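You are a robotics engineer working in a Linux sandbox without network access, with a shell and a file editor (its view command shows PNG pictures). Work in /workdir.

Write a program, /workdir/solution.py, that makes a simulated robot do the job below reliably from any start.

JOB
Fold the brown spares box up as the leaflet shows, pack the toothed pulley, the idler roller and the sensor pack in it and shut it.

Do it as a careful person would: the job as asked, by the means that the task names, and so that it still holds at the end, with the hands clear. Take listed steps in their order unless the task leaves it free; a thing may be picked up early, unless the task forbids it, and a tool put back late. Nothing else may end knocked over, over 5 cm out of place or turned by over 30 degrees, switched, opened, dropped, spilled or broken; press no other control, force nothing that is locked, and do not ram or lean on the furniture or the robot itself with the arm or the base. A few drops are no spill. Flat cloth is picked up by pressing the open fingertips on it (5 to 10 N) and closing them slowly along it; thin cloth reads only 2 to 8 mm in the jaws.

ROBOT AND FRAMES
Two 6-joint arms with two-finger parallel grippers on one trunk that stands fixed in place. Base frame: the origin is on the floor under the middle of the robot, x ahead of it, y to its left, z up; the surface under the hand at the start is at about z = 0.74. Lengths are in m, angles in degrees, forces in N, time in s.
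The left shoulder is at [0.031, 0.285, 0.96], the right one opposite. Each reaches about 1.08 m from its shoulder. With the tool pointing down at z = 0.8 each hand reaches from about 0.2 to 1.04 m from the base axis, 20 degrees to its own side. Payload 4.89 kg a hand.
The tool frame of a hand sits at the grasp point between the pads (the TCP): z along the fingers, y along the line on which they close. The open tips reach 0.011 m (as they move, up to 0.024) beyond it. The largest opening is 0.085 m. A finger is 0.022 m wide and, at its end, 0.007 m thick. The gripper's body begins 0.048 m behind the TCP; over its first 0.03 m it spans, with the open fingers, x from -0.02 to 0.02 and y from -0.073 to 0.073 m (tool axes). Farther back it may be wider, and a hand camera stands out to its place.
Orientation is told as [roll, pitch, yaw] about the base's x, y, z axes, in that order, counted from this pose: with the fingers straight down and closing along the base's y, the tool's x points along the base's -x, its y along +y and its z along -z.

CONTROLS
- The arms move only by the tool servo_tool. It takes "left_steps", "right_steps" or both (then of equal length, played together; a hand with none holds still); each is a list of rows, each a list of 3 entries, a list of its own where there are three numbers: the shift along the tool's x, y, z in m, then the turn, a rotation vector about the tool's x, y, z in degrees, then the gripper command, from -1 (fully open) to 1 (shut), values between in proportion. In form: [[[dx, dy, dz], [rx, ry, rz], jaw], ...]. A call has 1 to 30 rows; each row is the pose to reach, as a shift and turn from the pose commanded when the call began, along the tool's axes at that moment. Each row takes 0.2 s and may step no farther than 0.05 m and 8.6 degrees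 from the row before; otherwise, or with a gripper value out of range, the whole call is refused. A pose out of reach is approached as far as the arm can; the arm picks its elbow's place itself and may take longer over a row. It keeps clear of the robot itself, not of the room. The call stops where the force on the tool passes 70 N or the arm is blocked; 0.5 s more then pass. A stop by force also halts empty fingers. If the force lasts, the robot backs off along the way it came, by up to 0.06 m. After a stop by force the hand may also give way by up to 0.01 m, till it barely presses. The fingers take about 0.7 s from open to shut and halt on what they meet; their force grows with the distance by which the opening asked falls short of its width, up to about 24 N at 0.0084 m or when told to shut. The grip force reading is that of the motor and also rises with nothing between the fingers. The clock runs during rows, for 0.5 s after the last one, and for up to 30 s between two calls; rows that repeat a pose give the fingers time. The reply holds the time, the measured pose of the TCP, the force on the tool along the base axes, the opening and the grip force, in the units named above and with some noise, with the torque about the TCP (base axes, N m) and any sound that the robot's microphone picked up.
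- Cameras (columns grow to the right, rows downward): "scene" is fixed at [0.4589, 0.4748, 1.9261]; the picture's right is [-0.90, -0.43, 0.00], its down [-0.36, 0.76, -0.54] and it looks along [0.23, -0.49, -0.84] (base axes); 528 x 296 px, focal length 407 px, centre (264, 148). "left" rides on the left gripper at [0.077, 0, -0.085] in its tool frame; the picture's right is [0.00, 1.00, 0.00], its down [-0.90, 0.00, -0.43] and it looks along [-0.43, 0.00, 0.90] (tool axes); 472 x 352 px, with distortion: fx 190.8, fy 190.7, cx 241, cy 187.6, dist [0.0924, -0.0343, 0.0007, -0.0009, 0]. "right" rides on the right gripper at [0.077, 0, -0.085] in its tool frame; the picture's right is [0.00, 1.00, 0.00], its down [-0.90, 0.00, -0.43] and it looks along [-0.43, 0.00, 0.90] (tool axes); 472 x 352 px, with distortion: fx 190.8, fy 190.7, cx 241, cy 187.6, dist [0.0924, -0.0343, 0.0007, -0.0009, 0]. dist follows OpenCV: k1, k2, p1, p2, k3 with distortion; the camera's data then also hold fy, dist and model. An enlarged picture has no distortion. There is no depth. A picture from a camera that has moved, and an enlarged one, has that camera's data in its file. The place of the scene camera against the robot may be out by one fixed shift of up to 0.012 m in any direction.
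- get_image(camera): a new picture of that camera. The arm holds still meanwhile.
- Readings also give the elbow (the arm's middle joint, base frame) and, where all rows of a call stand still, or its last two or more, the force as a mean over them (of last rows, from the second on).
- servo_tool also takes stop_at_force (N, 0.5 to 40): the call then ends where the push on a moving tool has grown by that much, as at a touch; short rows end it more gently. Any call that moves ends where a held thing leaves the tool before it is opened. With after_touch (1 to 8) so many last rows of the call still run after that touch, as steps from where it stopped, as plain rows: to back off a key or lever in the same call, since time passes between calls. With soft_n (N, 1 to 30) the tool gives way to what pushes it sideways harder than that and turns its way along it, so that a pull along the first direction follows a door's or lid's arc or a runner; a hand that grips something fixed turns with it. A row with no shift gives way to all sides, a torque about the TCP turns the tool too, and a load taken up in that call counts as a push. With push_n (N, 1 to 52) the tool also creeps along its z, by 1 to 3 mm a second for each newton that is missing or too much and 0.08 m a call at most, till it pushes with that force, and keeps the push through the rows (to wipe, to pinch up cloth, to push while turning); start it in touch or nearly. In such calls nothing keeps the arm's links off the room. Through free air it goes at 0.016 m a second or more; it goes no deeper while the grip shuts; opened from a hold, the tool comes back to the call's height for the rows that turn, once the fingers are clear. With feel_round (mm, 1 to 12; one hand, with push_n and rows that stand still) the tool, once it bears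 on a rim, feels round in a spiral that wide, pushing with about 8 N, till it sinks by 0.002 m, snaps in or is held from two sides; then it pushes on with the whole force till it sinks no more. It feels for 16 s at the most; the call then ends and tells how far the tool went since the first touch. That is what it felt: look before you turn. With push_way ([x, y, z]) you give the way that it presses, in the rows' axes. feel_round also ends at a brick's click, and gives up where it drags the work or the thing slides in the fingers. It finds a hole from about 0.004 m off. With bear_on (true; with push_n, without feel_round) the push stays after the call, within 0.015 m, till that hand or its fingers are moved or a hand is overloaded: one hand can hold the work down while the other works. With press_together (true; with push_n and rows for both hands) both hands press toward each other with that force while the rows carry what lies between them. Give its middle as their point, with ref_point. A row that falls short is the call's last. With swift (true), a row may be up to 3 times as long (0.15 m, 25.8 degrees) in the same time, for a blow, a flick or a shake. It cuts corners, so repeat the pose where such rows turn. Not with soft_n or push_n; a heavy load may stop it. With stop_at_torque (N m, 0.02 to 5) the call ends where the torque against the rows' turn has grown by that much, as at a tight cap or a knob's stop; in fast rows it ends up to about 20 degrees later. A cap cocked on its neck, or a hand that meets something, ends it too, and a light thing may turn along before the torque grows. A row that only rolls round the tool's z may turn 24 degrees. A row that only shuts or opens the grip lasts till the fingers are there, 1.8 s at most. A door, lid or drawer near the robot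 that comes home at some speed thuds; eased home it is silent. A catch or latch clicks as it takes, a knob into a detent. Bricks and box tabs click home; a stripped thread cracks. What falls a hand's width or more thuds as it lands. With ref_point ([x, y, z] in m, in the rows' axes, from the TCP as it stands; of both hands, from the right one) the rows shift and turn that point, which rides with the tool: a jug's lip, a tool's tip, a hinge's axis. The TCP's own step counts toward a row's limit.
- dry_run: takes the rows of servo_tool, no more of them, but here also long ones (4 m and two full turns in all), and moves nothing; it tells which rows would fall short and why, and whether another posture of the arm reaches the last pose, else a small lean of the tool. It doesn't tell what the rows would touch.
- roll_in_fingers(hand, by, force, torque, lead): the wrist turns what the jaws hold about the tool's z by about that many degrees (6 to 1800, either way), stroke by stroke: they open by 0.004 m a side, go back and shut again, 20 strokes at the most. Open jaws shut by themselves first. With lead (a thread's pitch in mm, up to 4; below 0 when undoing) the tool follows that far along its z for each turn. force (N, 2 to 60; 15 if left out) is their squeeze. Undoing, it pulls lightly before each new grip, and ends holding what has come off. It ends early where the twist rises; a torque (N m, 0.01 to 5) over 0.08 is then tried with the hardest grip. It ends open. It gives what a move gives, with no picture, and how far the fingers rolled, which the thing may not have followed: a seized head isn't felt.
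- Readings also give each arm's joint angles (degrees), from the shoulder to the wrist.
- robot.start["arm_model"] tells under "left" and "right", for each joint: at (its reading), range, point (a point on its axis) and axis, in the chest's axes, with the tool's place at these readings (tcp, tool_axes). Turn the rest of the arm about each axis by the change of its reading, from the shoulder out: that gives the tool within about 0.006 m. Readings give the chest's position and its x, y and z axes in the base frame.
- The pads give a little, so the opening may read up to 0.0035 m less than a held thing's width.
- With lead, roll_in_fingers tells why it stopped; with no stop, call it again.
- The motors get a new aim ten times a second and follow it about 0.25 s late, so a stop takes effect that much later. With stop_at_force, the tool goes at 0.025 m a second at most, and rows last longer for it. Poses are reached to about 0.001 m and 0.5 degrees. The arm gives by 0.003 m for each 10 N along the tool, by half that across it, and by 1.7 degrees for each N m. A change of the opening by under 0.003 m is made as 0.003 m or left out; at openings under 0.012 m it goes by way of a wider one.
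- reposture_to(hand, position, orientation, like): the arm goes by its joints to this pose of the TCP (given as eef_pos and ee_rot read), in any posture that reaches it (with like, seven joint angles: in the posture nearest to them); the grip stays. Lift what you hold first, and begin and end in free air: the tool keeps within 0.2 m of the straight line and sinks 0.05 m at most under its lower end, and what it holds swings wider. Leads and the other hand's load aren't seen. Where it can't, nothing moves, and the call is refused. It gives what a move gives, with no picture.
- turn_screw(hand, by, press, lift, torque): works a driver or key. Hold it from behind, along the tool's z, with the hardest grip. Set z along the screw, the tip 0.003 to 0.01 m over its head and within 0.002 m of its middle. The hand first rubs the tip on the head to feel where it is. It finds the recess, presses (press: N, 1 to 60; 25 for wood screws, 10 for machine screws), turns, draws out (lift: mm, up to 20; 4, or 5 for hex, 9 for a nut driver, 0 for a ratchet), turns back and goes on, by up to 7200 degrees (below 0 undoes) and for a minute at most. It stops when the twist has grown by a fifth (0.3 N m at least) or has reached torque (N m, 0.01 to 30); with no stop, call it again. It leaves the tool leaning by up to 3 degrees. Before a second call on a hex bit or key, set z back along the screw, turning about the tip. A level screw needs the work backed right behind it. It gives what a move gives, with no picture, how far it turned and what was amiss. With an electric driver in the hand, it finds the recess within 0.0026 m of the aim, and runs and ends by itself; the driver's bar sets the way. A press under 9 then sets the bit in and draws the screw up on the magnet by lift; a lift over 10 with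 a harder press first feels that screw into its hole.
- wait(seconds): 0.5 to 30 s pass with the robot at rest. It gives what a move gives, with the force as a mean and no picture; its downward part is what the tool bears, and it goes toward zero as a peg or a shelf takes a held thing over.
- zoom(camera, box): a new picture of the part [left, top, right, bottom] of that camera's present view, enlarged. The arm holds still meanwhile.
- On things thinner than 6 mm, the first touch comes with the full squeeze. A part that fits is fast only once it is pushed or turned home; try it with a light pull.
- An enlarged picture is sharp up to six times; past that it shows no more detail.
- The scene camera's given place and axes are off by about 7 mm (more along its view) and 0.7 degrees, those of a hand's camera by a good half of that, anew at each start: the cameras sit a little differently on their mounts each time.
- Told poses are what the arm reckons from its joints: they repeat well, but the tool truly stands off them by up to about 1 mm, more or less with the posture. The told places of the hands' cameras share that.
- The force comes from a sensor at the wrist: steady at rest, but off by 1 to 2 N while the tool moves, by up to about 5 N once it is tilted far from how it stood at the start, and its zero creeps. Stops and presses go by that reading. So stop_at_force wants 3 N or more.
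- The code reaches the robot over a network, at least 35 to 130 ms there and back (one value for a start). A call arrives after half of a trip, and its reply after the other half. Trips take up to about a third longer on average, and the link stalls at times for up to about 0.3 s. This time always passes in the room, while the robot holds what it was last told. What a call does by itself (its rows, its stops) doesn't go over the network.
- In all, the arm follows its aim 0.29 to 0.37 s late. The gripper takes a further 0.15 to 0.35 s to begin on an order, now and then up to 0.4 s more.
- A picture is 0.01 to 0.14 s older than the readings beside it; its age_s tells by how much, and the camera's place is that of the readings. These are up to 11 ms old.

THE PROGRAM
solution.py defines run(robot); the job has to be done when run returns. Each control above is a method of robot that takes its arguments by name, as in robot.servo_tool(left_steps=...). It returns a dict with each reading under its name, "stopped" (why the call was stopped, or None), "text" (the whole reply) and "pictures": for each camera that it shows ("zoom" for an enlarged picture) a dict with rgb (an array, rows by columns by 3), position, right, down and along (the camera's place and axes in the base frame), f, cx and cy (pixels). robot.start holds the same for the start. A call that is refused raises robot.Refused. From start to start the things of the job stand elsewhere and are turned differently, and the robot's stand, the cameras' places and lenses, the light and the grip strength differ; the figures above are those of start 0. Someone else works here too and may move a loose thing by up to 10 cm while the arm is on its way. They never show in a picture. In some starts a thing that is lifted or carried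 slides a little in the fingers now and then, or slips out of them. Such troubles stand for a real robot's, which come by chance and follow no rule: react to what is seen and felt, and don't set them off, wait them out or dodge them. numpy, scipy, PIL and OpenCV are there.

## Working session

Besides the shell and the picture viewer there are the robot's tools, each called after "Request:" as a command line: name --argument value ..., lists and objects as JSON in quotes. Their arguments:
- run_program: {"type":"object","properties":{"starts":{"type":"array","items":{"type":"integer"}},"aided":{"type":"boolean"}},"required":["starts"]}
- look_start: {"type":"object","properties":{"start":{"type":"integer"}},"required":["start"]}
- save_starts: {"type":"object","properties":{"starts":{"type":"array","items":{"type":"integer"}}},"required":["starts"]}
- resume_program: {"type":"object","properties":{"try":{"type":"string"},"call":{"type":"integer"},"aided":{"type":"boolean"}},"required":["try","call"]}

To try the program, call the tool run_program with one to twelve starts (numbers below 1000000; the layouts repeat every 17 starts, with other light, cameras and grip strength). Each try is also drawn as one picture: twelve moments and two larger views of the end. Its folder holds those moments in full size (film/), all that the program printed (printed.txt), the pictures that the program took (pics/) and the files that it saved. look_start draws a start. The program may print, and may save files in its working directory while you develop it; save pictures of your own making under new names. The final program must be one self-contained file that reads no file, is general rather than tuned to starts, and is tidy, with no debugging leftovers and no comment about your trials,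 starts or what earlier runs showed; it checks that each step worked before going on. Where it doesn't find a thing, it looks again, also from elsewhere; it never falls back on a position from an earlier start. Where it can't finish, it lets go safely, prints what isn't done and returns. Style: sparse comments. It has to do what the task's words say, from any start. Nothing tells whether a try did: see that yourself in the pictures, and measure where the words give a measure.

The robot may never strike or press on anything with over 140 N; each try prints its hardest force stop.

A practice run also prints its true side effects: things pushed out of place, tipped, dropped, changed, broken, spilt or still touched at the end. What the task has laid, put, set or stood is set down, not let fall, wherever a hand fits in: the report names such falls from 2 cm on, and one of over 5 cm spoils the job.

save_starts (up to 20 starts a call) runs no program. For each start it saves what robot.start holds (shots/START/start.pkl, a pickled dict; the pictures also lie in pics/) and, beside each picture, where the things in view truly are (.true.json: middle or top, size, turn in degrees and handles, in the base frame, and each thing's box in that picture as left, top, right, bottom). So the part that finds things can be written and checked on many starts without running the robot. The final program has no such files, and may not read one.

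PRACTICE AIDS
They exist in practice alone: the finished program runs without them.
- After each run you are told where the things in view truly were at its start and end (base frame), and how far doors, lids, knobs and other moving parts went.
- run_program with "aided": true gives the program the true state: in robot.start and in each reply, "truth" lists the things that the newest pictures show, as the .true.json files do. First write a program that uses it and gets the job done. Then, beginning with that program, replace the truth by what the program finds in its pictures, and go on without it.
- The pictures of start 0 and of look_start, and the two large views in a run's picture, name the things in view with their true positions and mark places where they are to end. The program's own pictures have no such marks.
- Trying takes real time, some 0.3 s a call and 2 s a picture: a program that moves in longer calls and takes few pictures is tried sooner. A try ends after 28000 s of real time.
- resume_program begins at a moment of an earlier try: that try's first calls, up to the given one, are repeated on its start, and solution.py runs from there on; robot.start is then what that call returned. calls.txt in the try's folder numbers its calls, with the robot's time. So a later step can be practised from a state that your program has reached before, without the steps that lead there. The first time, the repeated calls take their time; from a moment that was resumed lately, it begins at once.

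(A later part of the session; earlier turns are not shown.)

```bash
cd /workdir && sed -n 820,1160p solution.py
```

```text
        for hand in HANDS:
            self.arms.sync(hand)
            try:
                if self.arms.aim[hand].gap < 20 and self.arms.gap(hand) > 2:
                    if self.arms.gap(hand) > 30:
                        self.arms.touch(hand, -80 * UP, force=3)
                    self.arms.grip(hand, self.arms.gap(hand) + 14)
                self.arms.shift(hand, -30 * self.arms.aim[hand].axes[:, 2], step=6)
                self.arms.settle(hand)
                self.rise(hand, 130)
            except Blocked:
                continue

    def attempt(self, what, action, *arguments, tries=4):
        """Run `action` until it reports success."""
        for _ in range(tries):
            try:
                if action(*arguments):
                    return
            except Blocked:
                self.back_off()
        raise Failed(f'could not {what}')


class Picker(Bench):
    """Finds and carries the loose parts with the left hand."""

    def __init__(self, robot):
        super().__init__(robot)
        self.hindered_yaws = []

    def on_table(self, points):
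        return (points[..., 0] > self.edge) & (points[..., 0] < self.edge + 620) & (points[..., 1] < self.left_end)

    def spot_item(self, view, item, around, span):
        def allowed(points):
            apart = [(abs(other.local(points)[..., :2]) > ITEM_SIZE[name] / 2 + 9).any(-1)
                     for name, other in self.items.items() if name != item]
            return np.all([self.on_table(points)] + apart, axis=0)

        return find_item(view, item, around, span, allowed)

    def find_items(self, wanted):
        """Look over the table until each of the `wanted` items has been seen."""
        for item in wanted:
            self.items.pop(item, None)
        for ahead, y, yaw in ((170, 170, 0), (330, 170, 0), (170, 30, 0), (330, 300, 0), (120, 300, 0), (250, 120, 60)):
            self.rise(LEFT, 110)
            self.arms.go(LEFT, self.table.reach(LEFT, (self.edge + min(ahead, 200), y, 290), yaw, gap=OPEN),
                         self.table.reach(LEFT, (self.edge + ahead, y, 290), yaw, gap=OPEN))
            view = self.view(LEFT)
            for item in (SENSOR, ROLLER, PULLEY):
                if item in wanted and item not in self.items:
                    found = self.spot_item(view, item, Frame(self.edge + ahead + 30, y, self.box[LEFT].origin[2]), 300)
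                    self.items.update({item: found} if found else {})
            if all(item in self.items for item in wanted):
                return
        raise Failed('not found: ' + ', '.join(item for item in wanted if item not in self.items))

    def in_box(self, place, margin=0):
        x, y, _ = self.box[LEFT].local(place.origin)
        return self.latched() and abs(x) < 90 - margin and -82 + margin < y < 78 - margin

    def item_floor(self, place):
        return self.box[LEFT].origin[2] + CARD * self.in_box(place)

    def lean_at(self, place):
        return self.table.lean_to_reach(LEFT, self.table.local(place.origin) + 60 * UP)

    def clearance(self, item, yaw, width):
        """How far the fingers keep from the walls and the other items when they take this one."""
        place = self.items[item]
        hand = Frame(*place.origin, yaw)
        gaps = [norm(np.maximum(abs(hand.local(other.origin)[:2]) - (11, width / 2 + 27), 0)) - ITEM_RADIUS[name]
                for name, other in self.items.items() if name != item]
        if self.latched():
            fingers = hand.world(grid((-14, 14), np.linspace(-1, 1, 5) * (width / 2 + 29)))
            outside = (abs(self.box[LEFT].local(fingers)[..., :2]) - (SIDE_HINGE, 83)).max(-1)
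            gaps.append((-outside if self.in_box(place) else outside).min() - 4)
        return min(gaps)

    def grasp_pose(self, item):
        """The hand shut on the item, turned the way that leaves the fingers most room."""
        place, lean = self.items[item], self.lean_at(self.items[item])
        natural = np.degrees(np.arctan2(-lean[1], -lean[0])) if lean.any() else self.box[LEFT].yaw
        length, width = ITEM_SIZE[item]
        if item == SENSOR:
            choices = [(place.yaw, width, 0), (wrap(place.yaw + 90, 180), length, 8)]
        else:
            choices = [(natural + aside, width, abs(aside) / 30) for aside in range(-90, 90, 15)]

        def merit(choice):
            yaw, width, cost = choice
            hindered = sum(abs(wrap(yaw - other, 180)) < 40 for other in self.hindered_yaws)
            return min(self.clearance(item, yaw, width), 8) - cost - 10 * hindered

        yaw, width, _ = max(choices, key=merit)
        height = 2 + np.radians((width / 2 + 8) * abs(lean @ polar(1, yaw + 90)) + 11 * abs(lean @ polar(1, yaw)))
        return self.table.pose(self.table.local((*place.origin[:2], self.item_floor(place) + height)), yaw, lean, width)

    def home_in(self, item):
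        """Look at the item from two heights until it is seen twice in the same place."""
        for _ in range(4):
            grasp = self.grasp_pose(item)
            self.rise(LEFT, 110)
            above = self.table.local(grasp.place) + (-10, 10, 130)
            self.arms.go(LEFT, self.table.reach(LEFT, above, heading(grasp), gap=OPEN))
            if not self.track(item, 130):
                self.find_items([item])
                continue
            seen = self.items[item]
            self.arms.go(LEFT, raised(self.grasp_pose(item), 60)._replace(gap=OPEN))
            if self.track(item, 30) and norm(self.items[item].origin - seen.origin) < 4:
                return True
        return False

    def track(self, item, span):
        last = self.items[item]
        found = self.spot_item(self.view(LEFT), item, Frame(*last.origin[:2], self.item_floor(last)), span)
        if found:
            self.items[item] = Frame(*found.origin[:2], self.box[LEFT].origin[2], found.yaw)
        return found

    def pick(self, item):
        """Grip the item; returns the grasp, or None."""
        if not self.home_in(item):
            return None
        arms, grasp = self.arms, self.grasp_pose(item)
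        gap = min(grasp.gap + (26 if self.clearance(item, heading(grasp), grasp.gap) > 4 else 14), OPEN)
        arms.go(LEFT, raised(grasp, 62)._replace(gap=gap))
        arms.settle(LEFT)
        arms.touch(LEFT, grasp.place - arms.aim[LEFT].place, force=6, step=5)
        if arms.aim[LEFT].place[2] > grasp.place[2] + 5:
            self.hindered_yaws.append(heading(grasp))
            return None
        arms.grip(LEFT, 0)
        if self.carrying():
            self.hindered_yaws.clear()
            return arms.aim[LEFT]
        arms.grip(LEFT, gap)
        return None

    def carrying(self):
        return self.arms.gap(LEFT) > 15

    def carry(self, item, route, floor):
        """Take the item through the frames that `route` gives for its foot, and set it down at height `floor`.

        If it meets something on the way down, it is taken back. Tells whether it arrived.
        """
        arms, grasp = self.arms, self.pick(item)
        if not grasp:
            return False
        place = self.items[item]
        start = Frame(*place.origin[:2], self.item_floor(place), place.yaw if item == SENSOR else heading(grasp))
        stops = route(start)
        for way, height in ((stops, floor), (stops[::-1], start.origin[2])):
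            for stop in way:
                pose = Pose(stop.world(start.local(grasp.place)), stop.axes @ start.axes.T @ grasp.axes, 0)
                arms.go(LEFT, pose, step=20)
                if not self.carrying():
                    return False
            arms.settle(LEFT)
            hindered = arms.touch(LEFT, (height + 16 - way[-1].origin[2]) * UP, force=5, step=5)
            if not hindered or not self.carrying():
                break
        if not self.carrying():
            return False
        arms.settle(LEFT)
        arms.touch(LEFT, -19 * UP, force=3, step=1.5)
        set_down = self.carrying()
        arms.grip(LEFT, max(arms.gap(LEFT), ITEM_SIZE[item][1]) + 14)
        arms.shift(LEFT, 30 * UP, step=10)
        self.rise(LEFT, 110)
        self.items[item] = Frame(*way[-1].origin[:2], place.origin[2], way[-1].yaw)
        return set_down and way is stops

    def in_the_way(self, place, radius):
        """Whether a thing at `place` would be met by the box or by the hands that fold it."""
        x, y, _ = self.station.local(place)
        swept = np.array([frame.local(place)[:2] for frame in self.drag_frames()])
        near_blank = (abs(swept - (0, -74)) < vec(145, 274) + radius + 15).all(1).any()
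        return near_blank or (abs(x) < 200 + radius and -450 < y < 245 + radius)

    def hard_to_reach(self, item):
        return not self.in_box(self.items[item]) and norm(self.lean_at(self.items[item])) > 3

    def park(self, item):
        """Set the item down on a free and handy spot beside the station."""
        def room(spot):
            nearest = min([norm(spot - other.origin) for name, other in self.items.items() if name != item] + [95])
            barred = self.in_the_way(spot, 50 if item == SENSOR else 35)
            return nearest - 200 * barred - norm(spot - self.items[item].origin) / 50

        def route(start):
            spots = grid(self.edge + np.arange(60, 300, 15), np.arange(self.left_end - 45, 0, -15), start.origin[2])
            spot = max(spots.reshape(-1, 3), key=room)
            yaw = 0 if item == SENSOR else start.yaw
            return [Frame(*start.origin + 30 * UP, start.yaw), Frame(*spot + 30 * UP, yaw)]

        return self.carry(item, route, self.box[LEFT].origin[2])

    def bring_to_station(self):
        """Move the parts out of the way, and slide the box to where both hands reach all of it."""
        self.stand_by(RIGHT)
        for _ in range(14):
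            self.find_items(ITEMS)
            self.look(OVER_FRONT)
            awkward = [item for item in ITEMS
                       if self.hard_to_reach(item) or self.in_the_way(self.items[item].origin, ITEM_RADIUS[item])]
            for item in awkward:
                self.park(item)
            if not awkward:
                if self.on_station(8, 2.5):
                    return
                self.drag()
        raise Failed('could not slide the blank within reach')

    def pack(self, item):
        """A part that has slipped into the box is taken up once more and set down properly."""
        if self.hard_to_reach(item):
            self.park(item)
        self.look(OVER_ITEMS)
        box, (x, y), fell_in = self.box[LEFT], ITEM_SLOT[item], self.in_box(self.items[item])

        def route(start):
            def at(*point, yaw=box.yaw):
                return Frame(*box.world(point), yaw)

            from_x, from_y, _ = box.local(start.origin)
            if self.in_box(start):
                return [at(from_x, from_y, 68, yaw=start.yaw), at(x, y, 68)]
            clear = [at(from_x, 150, 30, yaw=start.yaw)] if from_y < 150 else []
            over_wall = [at(0, 150, 30), at(0, 140, 68), at(0, 30, 68)]
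            return [at(from_x, from_y, 30, yaw=start.yaw), *clear, *over_wall, at(x, y, 68)]

        set_down = self.carry(item, route, box.origin[2] + CARD)
        if not set_down and self.in_box(Frame(*self.arms.tip(LEFT))):
            self.lay_flat()
        return self.packed(item) and (set_down or fell_in)

    def lay_flat(self):
        """A part that slips over the front wall may land on edge against it: feel for it and tip it over."""
        arms, box = self.arms, self.box[LEFT]
        grasp = box.pose((0, 58, 16), -90, gap=40)
        self.rise(LEFT, 110)
        arms.go(LEFT, *[raised(grasp, by)._replace(gap=OPEN) for by in (90, 55)])
        arms.settle(LEFT)
        if not arms.touch(LEFT, -55 * UP, force=5, step=5):
            arms.grip(LEFT, 0)
            if self.carrying():
                arms.go(LEFT, box.pose((0, 50, 17), -90), box.pose((0, 48, 17), -90, (0, -38)), step=4)
                arms.grip(LEFT, min(arms.gap(LEFT) + 16, OPEN))
        self.rise(LEFT, 110)

    def packed(self, item):
        """Whether the item is seen in the box, clear of where the lid's wings and flap will go."""
        view, box = self.look(OVER_ITEMS), self.box[LEFT]
        found = self.spot_item(view, item, Frame(*box.origin + CARD * UP), 90)
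        if not found or not self.in_box(found):
            self.find_items([item])
            return False
        self.items[item] = Frame(*found.origin[:2], box.origin[2], found.yaw)
        if item != SENSOR:
            return self.in_box(found, ITEM_RADIUS[item] + 8)
        length, width = ITEM_SIZE[item] / 2
        return all(self.in_box(Frame(*found.world((x, y, 0))), 8) for x in (-length, length) for y in (-width, width))


class Job(Picker):
    """The steps of the leaflet. Card springs back, so most folds are overbent and held a while."""

    def pad_on_edge(self, hand, hinge, way, length, yaw, force):
        """Push the pad of one open finger against the edge of a flat panel."""
        arms, box = self.arms, self.box[hand]
        finger = (0, OPEN / 2 * np.sign((turn(yaw * UP) @ TOOL_DOWN)[:, 1] @ way))

        def pad(radius, z):
            return box.pose(hinge + way * radius + UP * z, yaw, way[:2] * 2.5, OPEN, finger)

        arms.go(hand, pad(length + 6, 100), pad(length + 6, 8))
        arms.settle(hand)
        arms.go(hand, pad(length + 5, -1), step=2)
        arms.go(hand, pad(length - 2, -1), step=2)
        arms.press(hand, box.axes @ -way, force, rows=4)
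        return pad

    def prise(self, hand, way, length, start, end, force, rows=4):
        """Carry the edge up its arc by the friction of the pad."""
        box, along = self.box[hand], np.cross(UP, way)
        out, up = polar(length, end) - polar(length, start)
        by = way * out + UP * up + along * (self.arms.force(hand) @ box.axes @ along) * 0.15
        out, up = polar(1, (start + end) / 2)
        self.arms.press(hand, box.axes @ (-way * out - UP * up), force, box.axes @ by, rows)

    def break_crease(self, hinge, way, length, yaw):
        """Raise a flat panel until it stays off the table; tells whether the pad kept its edge."""
        arms, box = self.arms, self.box[RIGHT]
        self.pad_on_edge(RIGHT, hinge, way, length, yaw, 18)
        for start, end, force in ((0, 6, 18), (6, 18, 18), (18, 34, 18), (34, 50, 12.6)):
            self.prise(RIGHT, way, length, start, end, force)
            pad = box.local(arms.tip(RIGHT)) + way * OPEN / 2 - hinge
            kept = np.hypot(pad @ way, pad[2]) > length - 7
            if not kept:
                break
        arms.shift(RIGHT, box.axes @ (way * 12 - UP * 3 * kept), step=3)
        arms.shift(RIGHT, box.axes @ way * 12, step=6)
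        arms.sync(RIGHT)
        return kept

    def sweep(self, hand, hinge, way, length, start, end, lean=(0, 0)):
        """Lead a panel's edge along its arc with the side of the shut fingertips."""
        half, poses = 11 if way[0] else 7, []
        for angle in np.linspace(start, end, int(abs(end - start) / 7) + 2):
            out, up = polar(length if angle < 90 else length - 11, angle)
            out, up = out + CARD / 2 * sin(angle), up + CARD / 2 - (11 if angle < 90 else CARD / 2 * cos(angle))
            poses.append(self.box[hand].pose(hinge + way * (out + half) + UP * up, 0, lean))
        self.arms.go(hand, *poses, step=8)

    def raise_panel(self, name, hold, look, hinge, length, overbend, dwell, rest):
        """Fold a panel that lies flat; `rest` is the angle at which it should then stay."""
        arms, hinge, way = self.arms, vec(*hinge, 0), vec(*PANELS[name][2], 0)
        self.hold(hold, look)
        if self.folds.get(name, 0) < 15:
            if not self.break_crease(hinge, way, length, 90 if way[0] else 0):
                return False
            self.folds[name] = 23
            self.look(look)
        box = self.box[RIGHT]
        arms.go(RIGHT, *[box.pose(hinge + way * (length + 20) + UP * z) for z in (100, 8)])
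        arms.settle(RIGHT)
        self.sweep(RIGHT, hinge, way, length, 18, overbend)
        arms.wait(dwell)
        self.sweep(RIGHT, hinge, way, length, overbend, rest - 22)
        self.folds[name] = rest
        if name in SIDE.values():
            self.folds.update({ear: -20 for ear, panel in PANELS.items() if panel[0] == name})
        view = self.look(look, insist=False)
        self.folds[name] = fold_by_outline(view, self.box[RIGHT], self.folds, name, range(0, 116, 3))
        return self.folds[name] >= rest - 12
```

```bash
cd /workdir && sed -n 1160,1462p solution.py
```

```text
    def raise_side(self, side):
        hold = Hold(LEFT, (-35 * side, 55), (-10 * side, 25), 45, (-5 * side, 0))
        return self.raise_panel(SIDE[side], hold, OVER_BACK, (SIDE_HINGE * side, -15), WALL, 156, 6, 86)

    def raise_wing(self, side):
        hold = Hold(LEFT, (-35 * side, -190), (-5, 20), 45, (-5 * side, 0))
        return self.raise_panel(WING[side], hold, OVER_LID, (87 * side, -258), 44, 165, 6, 96)

    def raise_flap(self):
        hold = Hold(LEFT, (0, -175), (0, 20), 45, (0, -5))
        return self.raise_panel('flap', hold, Look(RIGHT, (0, -300, 170), 0), (0, -302.7), 44.3, 108, 2, 61)

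    def fold_ear(self, side, end):
        """Turn in the ear at the front (`end` 1) or back (-1) of a side."""
        if end > 0:
            name, look, hold, wall = FRONT_EAR[side], OVER_FRONT, HOLD_BACK, 80
        else:
            name, look, hold, wall = BACK_EAR[side], OVER_BACK, HOLD_FRONT, 85
        self.hold(hold, look)
        arms, hand, box = self.arms, look.hand, self.box[look.hand]
        up, inward, ahead = vec(side * cos(wall), 0, sin(wall)), vec(-side * sin(wall), 0, cos(wall)), vec(0, end, 0)

        def behind(angle, height=26):
            along, back = ahead * cos(angle) + inward * sin(angle), ahead * sin(angle) - inward * cos(angle)
            stand_off = 4.4 + 9 * abs(back @ inward) + 7 * abs(back @ ahead)
            tip = vec(side * SIDE_HINGE, end * 84, CARD / 2) + up * height + along * 38 + back * stand_off
            return box.reach(hand, tip, 0, (side * (90 - wall), 0))

        arms.go(hand, behind(-30, 100), behind(-30))
        arms.go(hand, *map(behind, np.linspace(-30, 160, 16)), step=10)
        arms.wait(5)
        arms.go(hand, *map(behind, np.linspace(160, 70, 8)), behind(70, 100), step=20)
        self.folds.update({name: 88, SIDE[side]: min(self.folds[SIDE[side]], 80)})
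        view = self.look(look, insist=False)
        self.folds[SIDE[side]] = fold_by_outline(view, self.box[hand], self.folds, SIDE[side], range(50, 110))
        self.folds[name] = fold_by_edges(view, self.box[hand], self.folds, name, range(-40, 125, 2))
        return self.folds[name] >= 78

    def square_sides(self):
        """Folding the ears has drawn the sides outward; push them upright again."""
        self.hold(HOLD_BACK, OVER_FRONT)
        arms, box = self.arms, self.box[LEFT]
        for side in (FAR, NEAR):
            arms.go(LEFT, *[box.reach(LEFT, (145 * side, 60, z), 0, (0, 10)) for z in (100, 35)])
            self.sweep(LEFT, vec(SIDE_HINGE * side, 60, 0), vec(side, 0, 0), WALL, 60, 93, (0, 10))
            arms.go(LEFT, *[box.reach(LEFT, (130 * side, 60, z), 0, (0, 10)) for z in (42, 100)])
            self.folds[SIDE[side]] = 88
        view = self.look(OVER_FRONT)
        angles = [fold_by_outline(view, self.box[LEFT], self.folds, name, range(50, 110)) for name in SIDE.values()]
        return min(angles) >= 83

    def front_wall_angle(self):
        view = self.glance(Look(LEFT, (0, 90, 190), 0))
        return fold_by_outline(view, self.box[LEFT], self.folds, 'front wall', range(0, 100, 2))

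    def raise_front_wall(self):
        self.hold(HOLD_BACK, OVER_FRONT)
        arms, box, way = self.arms, self.box[LEFT], vec(0, 1, 0)
        if not self.folds.get('inner wall'):
            pad = self.pad_on_edge(LEFT, way * FRONT_HINGE[0], way, 112.5, 0, 10)
            self.prise(LEFT, way, 112.5, 0, 3, 10)
            self.prise(LEFT, way, 112.5, 3, 15, 10, rows=8)
            arms.go(LEFT, *[pad(*vec(57, 0) + polar(51, angle)) for angle in (42, 52, 62, 72)], step=4)
            arms.shift(LEFT, box.axes @ way * 35, step=8)
            arms.shift(LEFT, 40 * UP)

        def edge(y, z, lean):
            return box.pose((0, y, z), 0, (0, lean), at=(0, -7))

        arms.go(LEFT, edge(200, 90, 25), edge(200, 8, 25))
        arms.settle(LEFT)
        arms.go(LEFT, edge(152, 8, 25), step=6)
        arms.go(LEFT, *[edge(*FRONT_HINGE + polar(63, angle), np.interp(angle, (30, 90), (25, 10)))
                        for angle in np.linspace(7, 92, 20)], step=5)
        arms.wait(3)
        arms.go(LEFT, edge(110, 70, 10), edge(150, 70, 10), edge(165, 80, 0), step=10)
        self.folds.update({'front wall': 47, 'wall top': 8, 'inner wall': 31})
        if self.front_wall_angle() >= 30:
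            return True
        self.folds.update({'front wall': 0, 'wall top': 0, 'inner wall': 0})
        return False

    def keep_holding(self):
        """A half-raised front wall hides much of the box, so its earlier frame is kept while it is held."""
        if not self.holding:
            self.hold(HOLD_BACK, OVER_FRONT)
        return self.arms, self.box[LEFT]

    def crease_wall_top(self):
        """Bend the narrow top of the front wall over first, or the tabs would miss their slots."""
        arms, box = self.keep_holding()

        def edge(y, z, lean=0):
            return box.pose((0, y, z), 0, (0, lean), at=(0, -7))

        def on_inner_wall(wall):
            top = FRONT_HINGE + polar(WALL, wall) + polar(6.8, wall + 10)
            return top + polar(12, wall + 45) + polar(CARD / 2, wall - 45)

        arms.go(LEFT, edge(175, 120), edge(160, 80), edge(*on_inner_wall(47) + (8, 0)), step=20)
        arms.settle(LEFT)
        arms.go(LEFT, *[edge(*on_inner_wall(wall)) for wall in np.linspace(47, 88, 6)], step=5)
        over_top = (74.5, 66, -5), (71.5, 60, -10), (70.5, 55, -15), (70.5, 50, -15), (72.5, 39, -15)
        arms.go(LEFT, *[edge(*spot) for spot in over_top], step=2)
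        for _ in range(4):
            arms.press(LEFT, -UP, 32, rows=10)
            arms.wait(4)
            creased = box.local(arms.tip(LEFT))[2] < 52
            if creased:
                break
            arms.press(LEFT, -UP, 10, box.axes @ (0, -2.5, 0), rows=6)
        arms.shift(LEFT, 20 * UP, step=5)
        arms.sync(LEFT)
        arms.go(LEFT, edge(110, 85), edge(150, 85), step=20)
        self.folds.update({'front wall': 52, 'wall top': 56, 'inner wall': 32})
        return creased

    def roll_inner_wall(self):
        """Pinch the inner wall against the front wall; its tabs then hold both upright."""
        arms, box = self.keep_holding()

        def outer_pad(y, z, gap, lean=0):
            return box.pose((0, y, z), 0, (0, lean), gap, (0, gap / 2))

        arms.go(LEFT, outer_pad(150, 90, 75, 25), outer_pad(135, 34, 75, 25), step=20)
        arms.settle(LEFT)
        arc = [FRONT_HINGE + (2, 0) + polar(45, angle) for angle in np.linspace(52, 89, 5)]
        arms.go(LEFT, *[outer_pad(y, z, 75, 25) for y, z in arc], step=6)
        arms.go(LEFT, outer_pad(89.5, 46, 36, 25), step=2)
        for z, gap, lean in ((41, 36, 3), (12, 36, 0), (11, 28, 0), (11, 22, 0), (12, 16, 0), (12, 12, 0)):
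            arms.go(LEFT, outer_pad(89.5, z, gap, lean), step=3)
        arms.go(LEFT, box.pose((0, 84, 12)))
        arms.go(LEFT, box.pose((0, 83, 10), gap=30))
        arms.go(LEFT, box.pose((0, 83, 75), gap=30), step=15)
        self.folds.update({'front wall': 89, 'wall top': 80, 'inner wall': 100})
        if self.front_wall_angle() >= 82:
            return True
        self.folds.update({'front wall': 52, 'wall top': 56, 'inner wall': 44})
        return False

    def click_tabs(self):
        """Press the top of the front wall until both tabs have clicked into the floor."""
        arms, box = self.keep_holding()
        for x in (0, -50, 50):
            arms.go(LEFT, *[box.pose((x, 81, z), 0, (0, -5)) for z in (90, 62)])
            for force in (10, 20, 30):
                arms.press(LEFT, -UP, force, rows=8)
            arms.shift(LEFT, 30 * UP, step=5)
            arms.sync(LEFT)
            if arms.heard.count('click') >= 2:
                break
        self.folds.update(LATCHED_FOLDS)
        return arms.heard.count('click') >= 2 and self.front_wall_angle() >= 84

    def raise_back_wall(self):
        """Swing the lid up by its flap, so that the back wall's crease gives and not the lid's."""
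        self.hold(Hold(LEFT, (0, 20), (0, 15), 20, yaw=-90), Look(RIGHT, (0, -280, 220), 0))
        arms, box = self.arms, self.box[RIGHT]

        def on_flap(swing, gap=0, depth=20):
            lean = min(np.clip(self.folds['flap'], 50, 75) - 90 + swing, 25)
            crease = BACK_HINGE + polar(WALL + LID - 1.5 * min(1, swing / 10), 180 - swing)
            return box.pose((0, *crease + polar(depth, 90 - lean)), 0, (0, lean), gap)

        start = self.folds.get('back wall', 0)
        arms.go(RIGHT, on_flap(start, 30, 110), on_flap(start, 30), step=15)
        arms.go(RIGHT, on_flap(start))
        arms.go(RIGHT, *map(on_flap, np.linspace(start, 82, 24)[1:]), step=15)
        arms.wait(3)
        arms.go(RIGHT, *map(on_flap, np.linspace(82, 52, 8)[1:]), step=15)
        arms.go(RIGHT, on_flap(52, 30))
        arms.go(RIGHT, on_flap(52, 30, 90), step=20)
        self.folds.update({'back wall': 26, 'lid': 1})
        view = self.look(Look(RIGHT, (0, -170, 270), 0), insist=False)
        self.folds['back wall'] = fold_by_outline(view, self.box[RIGHT], self.folds, 'back wall', range(0, 70))
        return self.folds['back wall'] >= 14

    def on_lid(self, wall, slope, lean, along, gap):
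        """The right hand's leading finger on the outside of the lid, `along` from its hinge."""
        stand_off = CARD / 2 + 7 * max(0, sin(slope + lean))
        y, z = BACK_HINGE + polar(WALL, 180 - wall) + polar(along, slope) + polar(stand_off, slope + 90)
        return self.box[RIGHT].pose((0, y, z), 0, (0, lean), gap, (0, gap / 2))

    def hooked(self, slope, wall=90, most_lean=40):
        """One finger on the lid, the other behind the back wall."""
        y, z = vec(CARD / 2, 5.5) + polar(81, slope) + polar(CARD / 2, slope + 90)
        return self.on_lid(wall, slope, -min(most_lean, np.degrees(np.arctan2(z, y))), 81, OPEN)

    def bring_lid_over(self, bent):
        arms, box = self.arms, self.box[RIGHT]
        arms.go(RIGHT, *[box.pose((0, y, z), 0, (0, -50)) for y, z in ((-355, 210), (-355, 40), (-285, 40))], step=30)
        arms.settle(RIGHT)
        self.folds.update({'back wall': 55, 'lid': 52})
        if bent:
            # Once its crease has given, the lid no longer takes the back wall along.
            arms.go(RIGHT, box.pose((0, -200, 75), 0, (0, -65), OPEN), step=15)
            arms.go(RIGHT, *[self.hooked(70 - 34 * t, 40 + 50 * t, 65) for t in np.linspace(0, 1, 6)], step=8)
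        else:
            arms.go(RIGHT, *[self.on_lid(wall, 180 - wall, -50, 143, 0) for wall in (15, 25, 35, 45)], step=15)
            arms.go(RIGHT, *[self.on_lid(45 + 45 * t, 135 - 45 * t, -50 + 10 * t, 143 - 62 * t, OPEN * t)
                             for t in np.linspace(0.2, 1, 5)], step=15)
        for slopes in ([] if bent else [(80, 70, 60), (52, 44)]) + [(36, 30, 25)]:
            arms.go(RIGHT, *map(self.hooked, slopes), step=8)
            if arms.force(RIGHT)[2] > 8:
                raise Blocked('a wing met the side')

    def shut_lid(self):
        """The right hand brings the lid over and hooks the back wall; the left tucks the flap in."""
        arms = self.arms

        def tucker(y, z):
            return self.box[LEFT].pose((0, y, z), -90, (0, 30), 60, (-11, 0))

        def on_flap(slope, fold, along):
            on_face = polar(along, slope - fold) + polar(CARD / 2, slope - fold + 90)
            return tucker(*BACK_HINGE + (0, WALL) + polar(LID, slope) + on_face)

        bent = self.folds['lid'] > 30
        if bent:
            arms.shift(LEFT, self.box[LEFT].axes @ (0, 50, 0))
            arms.go(RIGHT, *[self.box[RIGHT].pose((0, y, 140), 0, (0, -40), OPEN) for y in (-180, -300)], step=15)
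        self.look(OVER_FRONT, insist=not bent)
        arms.go(LEFT, tucker(130, 110), tucker(120, 60), tucker(100, 42))
        arms.settle(LEFT)
        arms.go(LEFT, tucker(89.5, 42), step=3)
        if not bent:
            backed = self.box[LEFT]
            self.look(OVER_TRAY)
            if norm(self.box[LEFT].origin - backed.origin) > 8:
                return False
        self.bring_lid_over(bent)
        box = self.box[RIGHT]
        arms.go(LEFT, tucker(115, 50), tucker(125, 100), step=20)
        arms.go(LEFT, *[on_flap(25, fold, 25) for fold in (30, 50, 60, 75, 90, 106)], step=5)
        slopes = np.linspace(25, 12.5, 8)[1:]
        arms.move({RIGHT: [self.hooked(slope) for slope in slopes],
                   LEFT: [on_flap(slope, 106, 15 + 0.4 * slope) for slope in slopes]})
        arms.shift(LEFT, box.axes @ (0, 30, 10), step=5)
        arms.shift(LEFT, box.axes @ (0, 60, 60))
        for slope in (8, 4, 0):
            arms.go(RIGHT, self.hooked(slope), step=2)
            if arms.force(RIGHT)[2] > 9:
                break
        arms.wait(4)
        arms.shift(RIGHT, box.axes @ (0, -5, 30), step=5)
        self.folds.update({'back wall': 88, 'lid': 91, 'flap': 89})
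        view = self.look(Look(RIGHT, (-40, -40, 130), 0), insist=False)
        fit = fit_box([view], self.box[RIGHT], self.folds)
        return fit and fold_by_outline(view, fit[0], self.folds, 'lid', range(40, 96)) >= 88

    def steps(self):
        yield 'find the blank', self.find_blank
        for side in (NEAR, FAR):
            yield f'fold up the {SIDE[side]}', self.raise_side, side
        for end, ears in ((-1, BACK_EAR), (1, FRONT_EAR)):
            for side in (FAR, NEAR):
                yield f'fold in the {ears[side]}', self.fold_ear, side, end
        yield 'set the sides upright', self.square_sides
        yield 'fold up the front wall', self.raise_front_wall
        yield 'crease the top of the front wall', self.crease_wall_top
        yield 'roll the inner wall down', self.roll_inner_wall
        yield 'click the tabs home', self.click_tabs
        for side in (NEAR, FAR):
            yield f'fold up the {WING[side]}', self.raise_wing, side
        yield 'fold up the flap', self.raise_flap
        yield 'fold up the back wall', self.raise_back_wall
        yield 'find the parts', self.find_parts
        for item in ITEMS:
            yield f'pack the {item}', self.pack, item
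        yield 'shut the lid', self.shut_lid
        yield 'take the hands away', self.withdraw

    def find_blank(self):
        self.survey()
        self.calibrate(LEFT)
        self.set_box(LEFT, self.box[LEFT])
        self.bring_to_station()
        self.gauge()
        return True

    def find_parts(self):
        self.stand_by(RIGHT)
        self.release()
        self.find_items(ITEMS)
        return True

    def withdraw(self):
        for hand in HANDS:
            self.stand_by(hand)
        return True


def run(robot):
    job = Job(robot)
    steps = list(job.steps())
    try:
        while steps:
            job.attempt(*steps[0])
            steps.pop(0)
    except Exception as trouble:
        job.back_off()
        print(f'Stopped: {trouble}. Not done:', '; '.join(step[0] for step in steps))
```

```bash
cd /workdir && for s in 2002 4004; do echo "=== $s"; grep -n -B14 -A3 'idler roller -> False' runs/063_start$s/log.txt | cut -c1-220; done
```

```text
=== 2002
610-#621 1087s home_in:931<pick:945 L[ 53.  287.8  72.8] F[ 0.2 -0.6  0.7] g85   
611-  find_item idler roller span 30 [756. 196.] 0
612-#624 1089s pick:949<carry:970 L[ 52.9 285.5  69.1] F[ 0.2 -0.8  0.2] g64   
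613-#626 1094s pick:951<carry:970 L[ 52.8 285.4   6.6] F[ 0.5 -0.1 -0.1] g64   
614-#627 1096s pick:955<carry:970 L[ 52.8 285.4   0.2] F[ 0.5 -0.2  0.1] g37   
615-#628 1097s carry:979<pack:1056 L[ 53.  285.5  29.4] F[ 0.1 -0.7 -1. ] g37   
616-#629 1099s carry:979<pack:1056 L[ 21.3 204.7  30. ] F[ 0.  -0.3  0.8] g0  STOP stopped in row 5 (left hand): the held thing left the tool;  
617-#630 1100s carry:979<pack:1056 L[ -0.5 149.7  29.8] F[ 0.4 -0.6  0.7] g0   
618-#631 1102s rise:628<glance:708 L[  0.  150.2 110.2] F[-0.3 -0.7  0. ] g0   
619-#632 1103s glance:709<look:716 L[ 29.4  30.1 169.9] F[-0.3 -0.4  0.7] g85   
620-  fit_box [700.7 -89.3 739.9] -0.5 err NB=94/nan FB=94/nan NW=95/nan FWg=95/nan FL=57/nan BW=21/nan LID=5/nan
621-  find_item idler roller span 90 NONE
622-#635 1107s find_items:868<packed:1080 L[ 74.4 259.5 290.9] F[-0.2 -1.   0.3] g85   
623-  find_item idler roller span 300 [746. 162.] 0
624:== pack the idler roller -> False #637 
625-== pack the idler roller
626-#638 1110s glance:709<look:716 L[ 30.4  30.4 169.7] F[ 0.3 -0.6  0.5] g85   
627-  fit_box [700.8 -89.1 739.9] -0.5 err NB=94/nan FB=93/nan NW=95/nan FWg=96/nan FL=57/nan BW=22/nan LID=5/nan
=== 4004
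579-  find_item idler roller span 30 [721. 256.] 0
580-#581 1039s pick:949<carry:970 L[ 70.3 398.8  68.2] F[0.  0.5 1. ] g64   
581-#583 1043s pick:951<carry:970 L[ 70.1 398.6   6.6] F[ 0.5 -0.1  0.8] g64   
582-#584 1045s pick:955<carry:970 L[ 70.  398.6  -0. ] F[ 0.1 -0.3  0.9] g37   
583-#585 1047s carry:979<pack:1056 L[ 70.  398.5  30.3] F[-0.1 -0.5 -0.9] g37   
584-#586 1050s carry:979<pack:1056 L[ -0.1 149.7  29.3] F[ 0.4 -0.  -1.1] g37   
585-#587 1051s carry:979<pack:1056 L[ -0.4 139.6  67.3] F[ 0.1  0.2 -0.1] g0  STOP stopped in row 2 (left hand): the held thing left the tool;  
586-#588 1052s carry:979<pack:1056 L[  0.  139.6  68.2] F[ 0.2  0.3 -0.5] g0   
587-#589 1054s rise:628<glance:708 L[ -0.4 139.8 109.8] F[ 0.   0.2 -0.2] g0   
588-#590 1055s glance:709<look:716 L[ 29.8  30.1 169.8] F[-0.4  0.2 -0.8] g85   
589-  fit_box [ 652.1 -142.6  739.8] 0.2 err NB=96/nan FB=99/nan NW=99/nan FWg=97/nan FL=57/nan BW=23/nan LID=13/nan
590-  find_item idler roller span 90 NONE
591-#593 1059s find_items:868<packed:1080 L[ 74.  311.8 290.7] F[-0.4 -0.2 -0.1] g85   
592-  find_item idler roller span 300 [596. -16.] 0
593:== pack the idler roller -> False #595 
594-== pack the idler roller
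595-#596 1062s glance:709<look:716 L[ 28.1  30.  169.8] F[-0.3  0.2 -0.4] g85   
596-  fit_box [ 652.3 -142.5  739.8] 0.1 err NB=96/nan FB=98/nan NW=99/nan FWg=96/nan FL=57/nan BW=22/nan LID=12/nan
```

Request:
run_program --starts '[20400,20402,20404,20406,20408,34001,51003,68005,85007,102009,119011,136013]'

```text
start 20400: the program ran to its end; ended at 1209 s after 707 calls; force stops 0; side effects: none; picture: runs/064_start20400/film.png
truly, at the start (base frame, m): brown spares box middle [0.749, -0.249, 0.741], turned 161.0 degrees; toothed pulley middle [0.946, 0.059, 0.75], turned -74.0 degrees; brown spares box inside top [0.748, -0.251, 0.743], turned 161.0 degrees; idler roller middle [0.764, 0.154, 0.75], turned 24.0 degrees; sensor pack middle [0.67, 0.048, 0.75], turned -47.0 degrees; brown spares box right back ear middle [0.6, -0.316, 0.741], turned to 0.0 degrees (shut 90.0, open 0.0); brown spares box right side middle [0.637, -0.21, 0.741], turned to 0.0 degrees (shut 90.0, open 0.0); brown spares box back wall middle [0.711, -0.356, 0.741], turned to -0.0 degrees (shut 90.0, open 0.0); brown spares box right lid wing middle [0.572, -0.425, 0.741], turned to 0.0 degrees (shut 90.0, open 0.0); brown spares box lid middle [0.675, -0.458, 0.741], turned to 0.0 degrees (shut 90.0, open 0.0); brown spares box right front ear middle [0.675, -0.104, 0.741], turned to -0.0 degrees (shut 90.0, open 0.0); brown spares box left back ear middle [0.822, -0.394, 0.741], turned to 0.0 degrees (shut 90.0, open 0.0); brown spares box front wall middle [0.786, -0.142, 0.741], turned to -0.0 degrees (shut 90.0, open 0.0); brown spares box left side middle [0.86, -0.288, 0.741], turned to 0.0 degrees (shut 90.0, open 0.0); brown spares box wall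 top middle [0.796, -0.114, 0.741], turned to -0.0 degrees (shut 90.0, open 0.0); brown spares box left lid wing middle [0.775, -0.497, 0.741], turned to 0.0 degrees (shut 90.0, open 0.0)
truly, at the end (base frame, m): brown spares box middle [0.653, -0.144, 0.741], turned -180.0 degrees; toothed pulley middle [0.609, -0.133, 0.753], turned -75.0 degrees; brown spares box inside top [0.653, -0.145, 0.743], turned -180.0 degrees; idler roller middle [0.698, -0.134, 0.753], turned 23.0 degrees; sensor pack middle [0.657, -0.186, 0.753], turned 0.0 degrees; brown spares box back wall middle [0.653, -0.231, 0.768], turned to 87.6 degrees (shut 90.0, open 0.0); brown spares box right back ear middle [0.591, -0.227, 0.768], turned to 89.5 degrees (shut 90.0, open 0.0); brown spares box wall top middle [0.653, -0.06, 0.794], turned to 93.8 degrees (shut 90.0, open 0.0); brown spares box left back ear middle [0.716, -0.227, 0.768], turned to 89.5 degrees (shut 90.0, open 0.0); brown spares box front wall middle [0.653, -0.057, 0.768], turned to 89.5 degrees (shut 90.0, open 0.0); brown spares box inner wall middle [0.653, -0.064, 0.768], turned to 85.4 degrees (shut 90.0, open 0.0)
truly, parts that move: brown spares box right back ear turns from 90 (shut) to 0 (open) degrees: 0 at the start, -50.4 to 156 on the way, 89.5 at the end; brown spares box right side turns from 90 (shut) to 0 (open) degrees: 0 at the start, -0.1 to 152.4 on the way, 89.7 at the end; brown spares box back wall turns from 90 (shut) to 0 (open) degrees: -0 at the start, -0.2 to 90.5 on the way, 87.6 at the end; brown spares box right lid wing turns from 90 (shut) to 0 (open) degrees: 0 at the start, 0 to 161.9 on the way, 95.3 at the end; brown spares box lid turns from 90 (shut) to 0 (open) degrees: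 0 at the start, -0.4 to 91.8 on the way, 91.8 at the end; brown spares box right front ear turns from 90 (shut) to 0 (open) degrees: -0 at the start, -50.5 to 159.3 on the way, 89.6 at the end; brown spares box left back ear turns from 90 (shut) to 0 (open) degrees: 0 at the start, -31 to 153.8 on the way, 89.5 at the end; brown spares box front wall turns from 90 (shut) to 0 (open) degrees: -0 at the start, -0.1 to 90.5 on the way, 89.5 at the end

start 20402: the program ran to its end; ended at 1052 s after 614 calls; force stops 1, the hardest at 70 N; side effects: none; picture: runs/064_start20402/film.png
truly, at the start (base frame, m): brown spares box middle [0.596, -0.085, 0.741], turned 166.0 degrees; toothed pulley middle [0.705, 0.247, 0.75], turned 14.0 degrees; brown spares box inside top [0.595, -0.087, 0.743], turned 166.0 degrees; idler roller middle [0.585, 0.245, 0.75], turned 175.0 degrees; sensor pack middle [0.844, 0.145, 0.75], turned 96.0 degrees; brown spares box back wall middle [0.568, -0.195, 0.741], turned to -0.0 degrees (shut 90.0, open 0.0); brown spares box right back ear middle [0.454, -0.166, 0.741], turned to 0.0 degrees (shut 90.0, open 0.0); brown spares box right side middle [0.481, -0.056, 0.741], turned to -0.0 degrees (shut 90.0, open 0.0); brown spares box lid middle [0.542, -0.3, 0.741], turned to 0.0 degrees (shut 90.0, open 0.0); brown spares box right lid wing middle [0.437, -0.277, 0.741], turned to 0.0 degrees (shut 90.0, open 0.0); brown spares box left back ear middle [0.683, -0.223, 0.741], turned to 0.0 degrees (shut 90.0, open 0.0); brown spares box left side middle [0.711, -0.114, 0.741], turned to 0.0 degrees (shut 90.0, open 0.0); brown spares box left lid wing middle [0.646, -0.329, 0.741], turned to 0.0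 degrees (shut 90.0, open 0.0); brown spares box front wall middle [0.623, 0.025, 0.741], turned to -0.0 degrees (shut 90.0, open 0.0); brown spares box right front ear middle [0.508, 0.053, 0.741], turned to -0.0 degrees (shut 90.0, open 0.0); brown spares box lid flap middle [0.517, -0.4, 0.741], turned to 0.0 degrees (shut 90.0, open 0.0)
truly, at the end (base frame, m): brown spares box middle [0.553, -0.139, 0.741], turned 180.0 degrees; toothed pulley middle [0.509, -0.128, 0.753], turned 14.0 degrees; brown spares box inside top [0.553, -0.14, 0.743], turned 180.0 degrees; idler roller middle [0.598, -0.129, 0.753], turned 175.0 degrees; sensor pack middle [0.556, -0.181, 0.753], turned -180.0 degrees; brown spares box back wall middle [0.552, -0.226, 0.768], turned to 87.5 degrees (shut 90.0, open 0.0); brown spares box wall top middle [0.553, -0.055, 0.794], turned to 93.8 degrees (shut 90.0, open 0.0); brown spares box right back ear middle [0.49, -0.222, 0.768], turned to 89.5 degrees (shut 90.0, open 0.0); brown spares box left back ear middle [0.615, -0.222, 0.768], turned to 89.5 degrees (shut 90.0, open 0.0); brown spares box front wall middle [0.553, -0.052, 0.768], turned to 89.5 degrees (shut 90.0, open 0.0); brown spares box inner wall middle [0.553, -0.059, 0.768], turned to 85.4 degrees (shut 90.0, open 0.0)
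truly, parts that move: brown spares box back wall turns from 90 (shut) to 0 (open) degrees: -0 at the start, -0.2 to 90.5 on the way, 87.5 at the end; brown spares box right back ear turns from 90 (shut) to 0 (open) degrees: 0 at the start, -45.8 to 154.4 on the way, 89.5 at the end; brown spares box right side turns from 90 (shut) to 0 (open) degrees: -0 at the start, -0 to 151.2 on the way, 89.7 at the end; brown spares box lid turns from 90 (shut) to 0 (open) degrees: 0 at the start, -1 to 91.2 on the way, 91.2 at the end; brown spares box right lid wing turns from 90 (shut) to 0 (open) degrees: 0 at the start, 0 to 161.3 on the way, 94.6 at the end; brown spares box left back ear turns from 90 (shut) to 0 (open) degrees: 0 at the start, -33.7 to 153.6 on the way, 89.5 at the end; brown spares box left side turns from 90 (shut) to 0 (open) degrees: 0 at the start, 0 to 148.3 on the way, 89.7 at the end; brown spares box left lid wing turns from 90 (shut) to 0 (open) degrees: 0 at the start, 0 to 162.4 on the way, 95.3 at the end

start 20404: the program ran to its end; ended at 1035 s after 575 calls; force stops 0; side effects: none; picture: runs/064_start20404/film.png
truly, at the start (base frame, m): brown spares box middle [0.568, -0.119, 0.741], turned 177.0 degrees; toothed pulley middle [0.621, 0.197, 0.75], turned 137.0 degrees; brown spares box inside top [0.567, -0.121, 0.743], turned 177.0 degrees; idler roller middle [0.721, 0.259, 0.75], turned -81.0 degrees; sensor pack middle [0.526, 0.259, 0.75], turned 82.0 degrees; brown spares box left back ear middle [0.68, -0.238, 0.741], turned to 0.0 degrees (shut 90.0, open 0.0); brown spares box left side middle [0.686, -0.125, 0.741], turned to 0.0 degrees (shut 90.0, open 0.0); brown spares box back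 wall middle [0.562, -0.232, 0.741], turned to -0.0 degrees (shut 90.0, open 0.0); brown spares box left lid wing middle [0.664, -0.349, 0.741], turned to 0.0 degrees (shut 90.0, open 0.0); brown spares box lid middle [0.556, -0.34, 0.741], turned to 0.0 degrees (shut 90.0, open 0.0); brown spares box inner wall middle [0.576, 0.053, 0.741], turned to -0.0 degrees (shut 90.0, open 0.0); brown spares box left front ear middle [0.691, -0.013, 0.741], turned to -0.0 degrees (shut 90.0, open 0.0); brown spares box right back ear middle [0.444, -0.226, 0.741], turned to 0.0 degrees (shut 90.0, open 0.0); leaflet middle [0.936, -0.085, 0.873], turned -95.0 degrees; brown spares box front wall middle [0.573, -0.006, 0.741], turned to -0.0 degrees (shut 90.0, open 0.0); brown spares box right side middle [0.45, -0.113, 0.741], turned to -0.0 degrees (shut 90.0, open 0.0)
truly, at the end (base frame, m): brown spares box middle [0.557, -0.14, 0.741], turned -180.0 degrees; toothed pulley middle [0.515, -0.13, 0.753], turned 137.0 degrees; brown spares box inside top [0.557, -0.142, 0.743], turned -180.0 degrees; idler roller middle [0.603, -0.13, 0.753], turned -81.0 degrees; sensor pack middle [0.557, -0.183, 0.753], turned 0.0 degrees; brown spares box back wall middle [0.557, -0.228, 0.768], turned to 87.6 degrees (shut 90.0, open 0.0); brown spares box right back ear middle [0.494, -0.224, 0.768], turned to 89.5 degrees (shut 90.0, open 0.0); brown spares box wall top middle [0.556, -0.057, 0.794], turned to 93.6 degrees (shut 90.0, open 0.0); brown spares box left back ear middle [0.619, -0.224, 0.768], turned to 89.5 degrees (shut 90.0, open 0.0); brown spares box front wall middle [0.556, -0.053, 0.768], turned to 89.5 degrees (shut 90.0, open 0.0)
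truly, parts that move: brown spares box left back ear turns from 90 (shut) to 0 (open) degrees: 0 at the start, -34.1 to 155 on the way, 89.5 at the end; brown spares box left side turns from 90 (shut) to 0 (open) degrees: 0 at the start, 0 to 148.4 on the way, 89.6 at the end; brown spares box back wall turns from 90 (shut) to 0 (open) degrees: -0 at the start, -0.2 to 90.5 on the way, 87.6 at the end; brown spares box left lid wing turns from 90 (shut) to 0 (open) degrees: 0 at the start, 0 to 162 on the way, 95.3 at the end; brown spares box lid turns from 90 (shut) to 0 (open) degrees: 0 at the start, -0.5 to 91.3 on the way, 91.3 at the end; brown spares box inner wall turns from 90 (shut) to 0 (open) degrees: -0 at the start, -0 to 109.4 on the way, 85.6 at the end; brown spares box left front ear turns from 90 (shut) to 0 (open) degrees: -0 at the start, -34.2 to 157.1 on the way, 89.6 at the end; brown spares box right back ear turns from 90 (shut) to 0 (open) degrees: 0 at the start, -51.6 to 154.8 on the way, 89.5 at the end

start 20406: the program ran to its end; ended at 1155 s after 675 calls; force stops 0; side effects: none; picture: runs/064_start20406/film.png
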